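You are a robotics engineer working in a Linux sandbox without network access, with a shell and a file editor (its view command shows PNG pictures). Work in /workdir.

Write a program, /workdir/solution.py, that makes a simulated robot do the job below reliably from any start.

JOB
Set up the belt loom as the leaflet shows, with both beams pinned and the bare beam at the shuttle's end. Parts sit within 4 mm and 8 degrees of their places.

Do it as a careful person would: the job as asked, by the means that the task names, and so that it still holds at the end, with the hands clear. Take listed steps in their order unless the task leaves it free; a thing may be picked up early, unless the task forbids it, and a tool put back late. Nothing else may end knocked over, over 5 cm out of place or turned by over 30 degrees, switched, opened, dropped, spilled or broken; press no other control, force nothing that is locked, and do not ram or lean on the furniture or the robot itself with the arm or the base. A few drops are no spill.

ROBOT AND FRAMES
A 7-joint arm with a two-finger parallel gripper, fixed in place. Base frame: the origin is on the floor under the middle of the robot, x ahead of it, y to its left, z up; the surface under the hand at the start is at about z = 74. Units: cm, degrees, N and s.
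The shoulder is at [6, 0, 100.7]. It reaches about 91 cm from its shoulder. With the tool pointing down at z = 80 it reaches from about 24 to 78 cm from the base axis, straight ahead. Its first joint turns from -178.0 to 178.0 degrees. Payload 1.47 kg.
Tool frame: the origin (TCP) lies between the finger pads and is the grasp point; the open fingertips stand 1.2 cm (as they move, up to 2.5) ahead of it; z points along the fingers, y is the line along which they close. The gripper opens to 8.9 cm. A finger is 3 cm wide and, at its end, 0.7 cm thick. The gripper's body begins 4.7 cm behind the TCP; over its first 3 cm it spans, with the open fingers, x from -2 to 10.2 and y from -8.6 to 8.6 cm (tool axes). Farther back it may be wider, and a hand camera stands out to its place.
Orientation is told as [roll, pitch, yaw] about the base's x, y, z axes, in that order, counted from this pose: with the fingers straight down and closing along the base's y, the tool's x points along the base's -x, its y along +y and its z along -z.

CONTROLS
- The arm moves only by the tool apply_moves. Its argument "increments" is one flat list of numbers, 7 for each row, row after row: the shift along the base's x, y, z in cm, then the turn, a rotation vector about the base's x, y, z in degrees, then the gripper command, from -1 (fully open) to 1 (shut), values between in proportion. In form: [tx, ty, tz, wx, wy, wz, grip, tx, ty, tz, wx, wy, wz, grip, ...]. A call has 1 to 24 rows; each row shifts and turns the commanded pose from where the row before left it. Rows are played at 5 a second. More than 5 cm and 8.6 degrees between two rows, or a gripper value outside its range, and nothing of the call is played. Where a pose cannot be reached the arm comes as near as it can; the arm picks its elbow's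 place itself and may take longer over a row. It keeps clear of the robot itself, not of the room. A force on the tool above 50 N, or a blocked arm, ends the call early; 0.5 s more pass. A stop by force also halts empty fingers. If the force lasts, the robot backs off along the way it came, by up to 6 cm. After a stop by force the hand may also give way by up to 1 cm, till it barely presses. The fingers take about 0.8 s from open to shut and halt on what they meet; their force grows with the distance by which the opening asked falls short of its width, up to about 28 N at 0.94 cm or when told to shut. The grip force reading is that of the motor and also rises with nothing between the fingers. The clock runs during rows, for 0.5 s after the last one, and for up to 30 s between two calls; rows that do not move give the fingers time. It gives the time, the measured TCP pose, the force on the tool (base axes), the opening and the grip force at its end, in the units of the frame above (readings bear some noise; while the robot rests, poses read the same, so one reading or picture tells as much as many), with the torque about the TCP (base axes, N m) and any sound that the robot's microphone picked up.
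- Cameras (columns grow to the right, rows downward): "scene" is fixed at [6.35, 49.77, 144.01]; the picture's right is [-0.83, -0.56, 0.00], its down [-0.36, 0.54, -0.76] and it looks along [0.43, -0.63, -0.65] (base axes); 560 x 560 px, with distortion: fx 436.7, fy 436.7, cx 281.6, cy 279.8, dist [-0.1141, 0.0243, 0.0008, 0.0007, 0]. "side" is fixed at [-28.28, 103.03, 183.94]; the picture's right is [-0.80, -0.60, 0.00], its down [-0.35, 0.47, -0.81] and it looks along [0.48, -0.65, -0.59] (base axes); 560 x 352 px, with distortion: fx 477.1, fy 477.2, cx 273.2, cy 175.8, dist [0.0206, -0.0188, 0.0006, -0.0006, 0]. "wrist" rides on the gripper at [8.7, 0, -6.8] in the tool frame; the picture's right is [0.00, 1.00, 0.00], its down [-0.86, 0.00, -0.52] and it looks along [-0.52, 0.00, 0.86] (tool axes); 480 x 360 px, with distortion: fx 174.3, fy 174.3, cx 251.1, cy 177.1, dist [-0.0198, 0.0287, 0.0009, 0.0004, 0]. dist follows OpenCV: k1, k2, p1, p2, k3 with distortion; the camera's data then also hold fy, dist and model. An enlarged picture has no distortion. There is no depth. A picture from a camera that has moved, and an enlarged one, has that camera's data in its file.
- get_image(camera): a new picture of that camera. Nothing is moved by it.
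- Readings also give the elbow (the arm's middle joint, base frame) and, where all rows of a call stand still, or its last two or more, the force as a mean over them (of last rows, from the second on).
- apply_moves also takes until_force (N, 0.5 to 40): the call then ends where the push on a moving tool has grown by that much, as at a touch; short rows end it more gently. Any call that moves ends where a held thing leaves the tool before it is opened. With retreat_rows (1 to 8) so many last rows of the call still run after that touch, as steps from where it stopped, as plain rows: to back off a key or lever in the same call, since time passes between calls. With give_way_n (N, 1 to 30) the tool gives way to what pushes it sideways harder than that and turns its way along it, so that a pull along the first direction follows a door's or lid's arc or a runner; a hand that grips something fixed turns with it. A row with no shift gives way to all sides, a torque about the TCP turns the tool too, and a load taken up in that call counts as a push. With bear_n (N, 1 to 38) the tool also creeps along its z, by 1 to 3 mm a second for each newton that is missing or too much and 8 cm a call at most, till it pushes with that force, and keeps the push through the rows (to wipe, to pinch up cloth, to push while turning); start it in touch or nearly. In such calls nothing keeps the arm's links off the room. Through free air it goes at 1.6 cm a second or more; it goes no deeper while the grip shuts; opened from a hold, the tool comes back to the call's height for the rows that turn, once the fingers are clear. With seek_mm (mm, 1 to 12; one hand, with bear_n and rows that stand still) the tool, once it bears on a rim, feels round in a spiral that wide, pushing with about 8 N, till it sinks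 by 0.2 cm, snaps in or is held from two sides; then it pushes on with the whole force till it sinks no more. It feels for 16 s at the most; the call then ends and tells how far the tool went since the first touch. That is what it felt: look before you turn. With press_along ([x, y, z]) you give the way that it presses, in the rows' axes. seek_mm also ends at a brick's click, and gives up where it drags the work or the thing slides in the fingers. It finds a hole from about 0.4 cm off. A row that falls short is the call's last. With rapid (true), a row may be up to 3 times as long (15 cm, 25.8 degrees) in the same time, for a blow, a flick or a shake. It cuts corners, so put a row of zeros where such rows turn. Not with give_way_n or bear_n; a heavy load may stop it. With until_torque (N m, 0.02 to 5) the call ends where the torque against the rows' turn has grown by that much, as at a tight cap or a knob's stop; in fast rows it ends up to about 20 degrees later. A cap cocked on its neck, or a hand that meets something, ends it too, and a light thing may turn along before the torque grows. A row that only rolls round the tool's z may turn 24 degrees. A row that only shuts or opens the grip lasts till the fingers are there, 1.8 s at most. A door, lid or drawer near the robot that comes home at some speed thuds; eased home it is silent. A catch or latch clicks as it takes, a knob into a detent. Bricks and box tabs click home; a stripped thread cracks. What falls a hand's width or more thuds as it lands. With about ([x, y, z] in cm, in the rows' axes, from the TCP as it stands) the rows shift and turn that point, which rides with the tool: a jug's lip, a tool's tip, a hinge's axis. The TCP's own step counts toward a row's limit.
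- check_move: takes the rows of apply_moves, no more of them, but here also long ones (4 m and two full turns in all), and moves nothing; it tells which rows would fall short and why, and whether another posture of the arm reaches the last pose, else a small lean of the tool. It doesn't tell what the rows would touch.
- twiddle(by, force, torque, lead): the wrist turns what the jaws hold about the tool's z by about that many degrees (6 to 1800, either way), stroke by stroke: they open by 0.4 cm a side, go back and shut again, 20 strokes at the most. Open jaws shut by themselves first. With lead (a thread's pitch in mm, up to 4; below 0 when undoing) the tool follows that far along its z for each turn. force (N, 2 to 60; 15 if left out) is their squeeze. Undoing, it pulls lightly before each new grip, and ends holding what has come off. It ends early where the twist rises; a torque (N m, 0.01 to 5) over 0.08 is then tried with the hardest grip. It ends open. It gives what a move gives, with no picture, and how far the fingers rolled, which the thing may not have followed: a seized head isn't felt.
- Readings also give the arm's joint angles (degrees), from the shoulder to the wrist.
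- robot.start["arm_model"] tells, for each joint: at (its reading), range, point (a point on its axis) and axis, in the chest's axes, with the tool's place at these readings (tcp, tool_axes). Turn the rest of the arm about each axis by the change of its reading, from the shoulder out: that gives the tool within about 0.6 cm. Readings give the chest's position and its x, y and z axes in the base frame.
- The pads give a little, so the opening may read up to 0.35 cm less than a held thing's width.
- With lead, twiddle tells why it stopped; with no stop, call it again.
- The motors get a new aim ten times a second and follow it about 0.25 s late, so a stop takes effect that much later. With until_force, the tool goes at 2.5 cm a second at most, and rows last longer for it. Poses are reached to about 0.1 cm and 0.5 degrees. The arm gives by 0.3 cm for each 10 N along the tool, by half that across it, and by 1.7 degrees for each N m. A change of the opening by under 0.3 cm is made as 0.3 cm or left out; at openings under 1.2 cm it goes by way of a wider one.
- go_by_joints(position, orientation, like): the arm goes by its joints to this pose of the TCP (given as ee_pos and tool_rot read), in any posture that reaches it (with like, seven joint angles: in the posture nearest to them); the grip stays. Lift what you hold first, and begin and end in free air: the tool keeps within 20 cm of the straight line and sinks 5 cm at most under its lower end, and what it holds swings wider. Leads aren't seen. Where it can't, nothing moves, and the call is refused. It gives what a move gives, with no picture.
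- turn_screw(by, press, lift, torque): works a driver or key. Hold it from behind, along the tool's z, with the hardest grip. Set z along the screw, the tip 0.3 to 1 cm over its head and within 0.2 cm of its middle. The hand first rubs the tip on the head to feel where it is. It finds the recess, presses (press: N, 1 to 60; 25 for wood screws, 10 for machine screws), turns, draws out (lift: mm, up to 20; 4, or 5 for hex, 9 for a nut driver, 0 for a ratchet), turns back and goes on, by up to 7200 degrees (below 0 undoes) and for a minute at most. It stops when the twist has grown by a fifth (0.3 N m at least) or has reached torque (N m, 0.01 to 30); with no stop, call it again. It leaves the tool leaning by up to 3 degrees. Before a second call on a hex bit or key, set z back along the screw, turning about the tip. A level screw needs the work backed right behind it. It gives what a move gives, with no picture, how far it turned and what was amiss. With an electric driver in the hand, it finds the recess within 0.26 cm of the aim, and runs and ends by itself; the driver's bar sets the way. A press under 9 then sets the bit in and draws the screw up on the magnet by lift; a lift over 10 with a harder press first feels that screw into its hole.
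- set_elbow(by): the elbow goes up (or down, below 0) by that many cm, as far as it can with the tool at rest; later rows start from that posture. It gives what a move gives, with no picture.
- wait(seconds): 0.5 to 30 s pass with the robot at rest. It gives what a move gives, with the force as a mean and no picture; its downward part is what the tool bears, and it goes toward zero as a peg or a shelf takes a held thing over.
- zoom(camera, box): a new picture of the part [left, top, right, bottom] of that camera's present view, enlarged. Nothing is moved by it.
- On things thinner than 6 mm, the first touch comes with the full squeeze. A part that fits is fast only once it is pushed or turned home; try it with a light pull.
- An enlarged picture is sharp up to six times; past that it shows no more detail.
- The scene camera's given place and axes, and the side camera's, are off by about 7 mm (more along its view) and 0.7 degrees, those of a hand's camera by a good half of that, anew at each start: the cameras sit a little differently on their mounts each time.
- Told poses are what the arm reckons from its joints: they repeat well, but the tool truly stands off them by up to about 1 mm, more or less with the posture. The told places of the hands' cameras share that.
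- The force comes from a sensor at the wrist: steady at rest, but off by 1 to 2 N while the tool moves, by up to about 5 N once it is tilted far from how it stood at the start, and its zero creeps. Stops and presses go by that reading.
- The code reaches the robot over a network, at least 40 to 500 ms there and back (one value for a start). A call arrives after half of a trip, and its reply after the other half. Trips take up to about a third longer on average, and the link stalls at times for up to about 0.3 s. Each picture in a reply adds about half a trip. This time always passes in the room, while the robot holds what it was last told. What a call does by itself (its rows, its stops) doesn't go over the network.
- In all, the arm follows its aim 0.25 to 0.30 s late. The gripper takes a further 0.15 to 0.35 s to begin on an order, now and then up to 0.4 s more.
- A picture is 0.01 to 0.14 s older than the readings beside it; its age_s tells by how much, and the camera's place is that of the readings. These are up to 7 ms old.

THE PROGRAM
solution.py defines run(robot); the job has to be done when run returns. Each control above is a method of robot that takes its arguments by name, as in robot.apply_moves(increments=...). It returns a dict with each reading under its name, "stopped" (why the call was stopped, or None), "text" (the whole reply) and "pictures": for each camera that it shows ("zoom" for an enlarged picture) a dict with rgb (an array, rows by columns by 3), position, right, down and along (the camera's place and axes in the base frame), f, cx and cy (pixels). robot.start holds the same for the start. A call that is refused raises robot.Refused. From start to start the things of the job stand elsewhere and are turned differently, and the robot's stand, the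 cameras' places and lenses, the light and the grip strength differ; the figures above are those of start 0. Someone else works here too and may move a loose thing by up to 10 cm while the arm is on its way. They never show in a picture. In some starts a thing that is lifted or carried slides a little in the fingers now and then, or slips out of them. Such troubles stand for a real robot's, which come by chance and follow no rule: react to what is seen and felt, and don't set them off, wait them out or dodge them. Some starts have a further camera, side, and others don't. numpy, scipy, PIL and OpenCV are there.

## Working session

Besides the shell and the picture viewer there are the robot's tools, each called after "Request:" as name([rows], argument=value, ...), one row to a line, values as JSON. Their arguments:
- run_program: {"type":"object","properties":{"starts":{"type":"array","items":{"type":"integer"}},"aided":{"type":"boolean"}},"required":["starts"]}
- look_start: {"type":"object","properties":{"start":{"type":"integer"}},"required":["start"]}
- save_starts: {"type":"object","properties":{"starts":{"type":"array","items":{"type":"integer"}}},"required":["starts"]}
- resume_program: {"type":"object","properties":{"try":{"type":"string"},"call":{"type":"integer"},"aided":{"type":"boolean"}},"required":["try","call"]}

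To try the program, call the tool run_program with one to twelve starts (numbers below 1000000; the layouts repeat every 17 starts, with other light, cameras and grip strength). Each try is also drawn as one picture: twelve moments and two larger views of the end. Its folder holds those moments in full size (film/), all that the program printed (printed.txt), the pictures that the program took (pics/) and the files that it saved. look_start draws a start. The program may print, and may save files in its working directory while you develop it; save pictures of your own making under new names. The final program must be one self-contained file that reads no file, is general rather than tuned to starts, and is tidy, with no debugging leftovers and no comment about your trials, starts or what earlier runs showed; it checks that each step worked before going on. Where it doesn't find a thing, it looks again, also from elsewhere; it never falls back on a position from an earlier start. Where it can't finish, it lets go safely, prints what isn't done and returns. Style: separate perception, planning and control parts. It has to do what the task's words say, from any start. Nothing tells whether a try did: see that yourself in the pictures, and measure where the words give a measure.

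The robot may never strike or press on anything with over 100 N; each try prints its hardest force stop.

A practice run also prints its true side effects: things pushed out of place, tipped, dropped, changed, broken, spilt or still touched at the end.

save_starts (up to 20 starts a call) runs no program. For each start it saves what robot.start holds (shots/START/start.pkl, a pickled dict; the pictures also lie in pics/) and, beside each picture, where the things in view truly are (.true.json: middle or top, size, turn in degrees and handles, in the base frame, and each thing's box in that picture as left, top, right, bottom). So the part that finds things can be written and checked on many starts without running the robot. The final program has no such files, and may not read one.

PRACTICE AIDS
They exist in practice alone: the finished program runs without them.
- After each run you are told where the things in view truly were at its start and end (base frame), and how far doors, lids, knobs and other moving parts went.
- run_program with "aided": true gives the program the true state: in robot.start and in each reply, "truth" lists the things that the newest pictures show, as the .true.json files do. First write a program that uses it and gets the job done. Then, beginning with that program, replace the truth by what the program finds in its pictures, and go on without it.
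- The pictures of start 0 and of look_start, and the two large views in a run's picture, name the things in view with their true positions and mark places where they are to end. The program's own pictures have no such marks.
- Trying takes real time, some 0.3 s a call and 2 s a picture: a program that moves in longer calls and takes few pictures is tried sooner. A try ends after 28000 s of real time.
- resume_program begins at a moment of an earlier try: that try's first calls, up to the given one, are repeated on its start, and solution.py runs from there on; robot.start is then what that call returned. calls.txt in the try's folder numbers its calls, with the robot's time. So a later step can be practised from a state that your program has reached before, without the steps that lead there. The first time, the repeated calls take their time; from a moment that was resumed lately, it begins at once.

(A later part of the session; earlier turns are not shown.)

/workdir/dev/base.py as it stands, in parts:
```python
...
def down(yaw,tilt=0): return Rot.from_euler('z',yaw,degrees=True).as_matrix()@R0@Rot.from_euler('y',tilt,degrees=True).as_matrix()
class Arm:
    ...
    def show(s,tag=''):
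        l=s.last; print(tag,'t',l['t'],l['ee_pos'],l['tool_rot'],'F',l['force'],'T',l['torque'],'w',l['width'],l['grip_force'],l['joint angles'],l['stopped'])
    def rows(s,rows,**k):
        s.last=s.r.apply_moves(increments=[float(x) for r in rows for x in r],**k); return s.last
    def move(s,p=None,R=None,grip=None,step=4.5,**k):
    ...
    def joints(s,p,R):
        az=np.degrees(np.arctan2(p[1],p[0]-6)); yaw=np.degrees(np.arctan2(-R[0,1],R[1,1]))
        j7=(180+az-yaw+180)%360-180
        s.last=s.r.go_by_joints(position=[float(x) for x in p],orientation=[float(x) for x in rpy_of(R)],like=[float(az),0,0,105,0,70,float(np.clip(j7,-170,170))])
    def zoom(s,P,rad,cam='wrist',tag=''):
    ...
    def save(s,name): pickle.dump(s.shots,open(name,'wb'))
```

View /tmp/f.png

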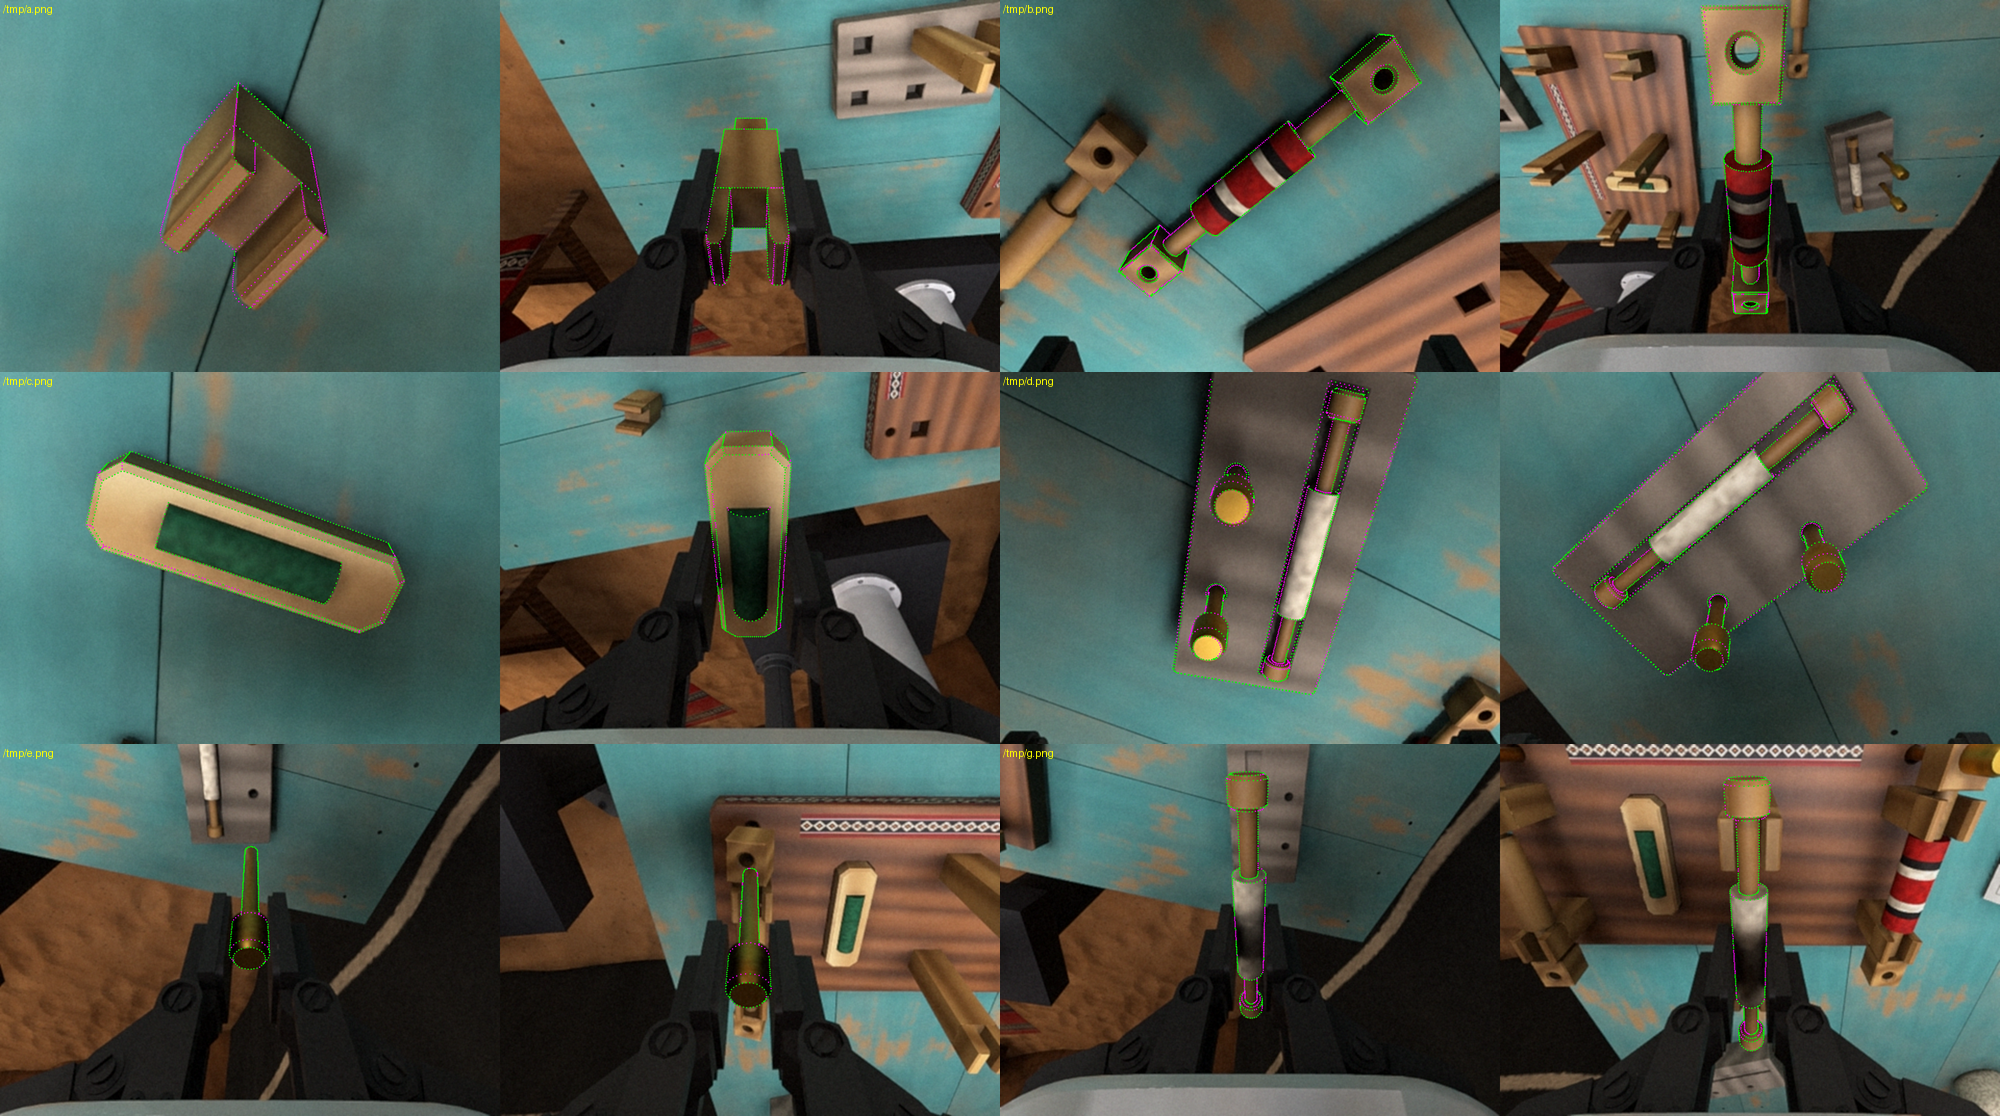

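```bash
cd /workdir
cat dev/base.py > solution.py; cat >> solution.py <<'EOF'
def run(robot):
    a=Arm(robot)
    a.move([a.p[0],a.p[1],108])
    first=True
    for yaw,tilt,x,ys in ((90,-12,52,(-42,-7,28)),(180,8,54,(38,0,-38)),(270,-12,52,(-30,5,40))):
        for y in ys:
            R=down(yaw,tilt); along=R@np.array([-.25,0,.968]); cam=np.array([x,y,74])-along*40/-along[2]
            p=cam-R@np.array([8.7,0,-6.8])
            r=np.hypot(p[0]-6,p[1]); p[:2]=[6,0]+(p[:2]-[6,0])*min(1,58/r)
            if first: a.joints(p,R)
            else: a.move(p,R)
            first=False; a.show(str(p.round(1)))
            r=robot.zoom(camera='wrist',box=[101,0,401,225]); a.shots.append(dict(pic=r['pictures']['zoom'],cam='wrist',p=a.p,R=a.R,q=a.last['joint angles'],truth=r.get('truth'),width=a.last['width'],tag='survey'))
            if (yaw,y) in((90,-42),(270,40)):
                a.zoom([52,-np.sign(y)*25,76],30,cam='scene',tag='survey')
    pickle.dump(robot.start,open('start.pkl','wb'))
    a.save('d3.pkl')
    if abs(robot.start['ee_pos'][0]-43.33)<.3 and abs(robot.start['ee_pos'][1]-13)<1:
        a.move([45,0,95],down(200))
        for d in ([0,0,-1],[0,0,-1],[.03,0,0],[.03,0,0],[.03,0,0],[-.03,0,0],[-.03,0,0],[-.03,0,0],[-.03,0,0],[0,0,0],[0,0,0],[0,.03,0],[0,.03,0],[0,.03,0],[0,-.03,0],[0,-.03,0],[0,-.03,0],[0,0,-.3],[0,0,-.3],[0,0,-.3],[.05,0,-.3],[0,0,-.3],[0,.05,-.3],[0,0,-.3],[0,0,.3],[0,0,.3],[0,0,-.3],[0,0,-.3]):
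            a.rows([d+[0,0,0,-1]]); print(d,a.last['ee_pos'],a.last['tool_rot'])
EOF
```

```text
(no output)
```

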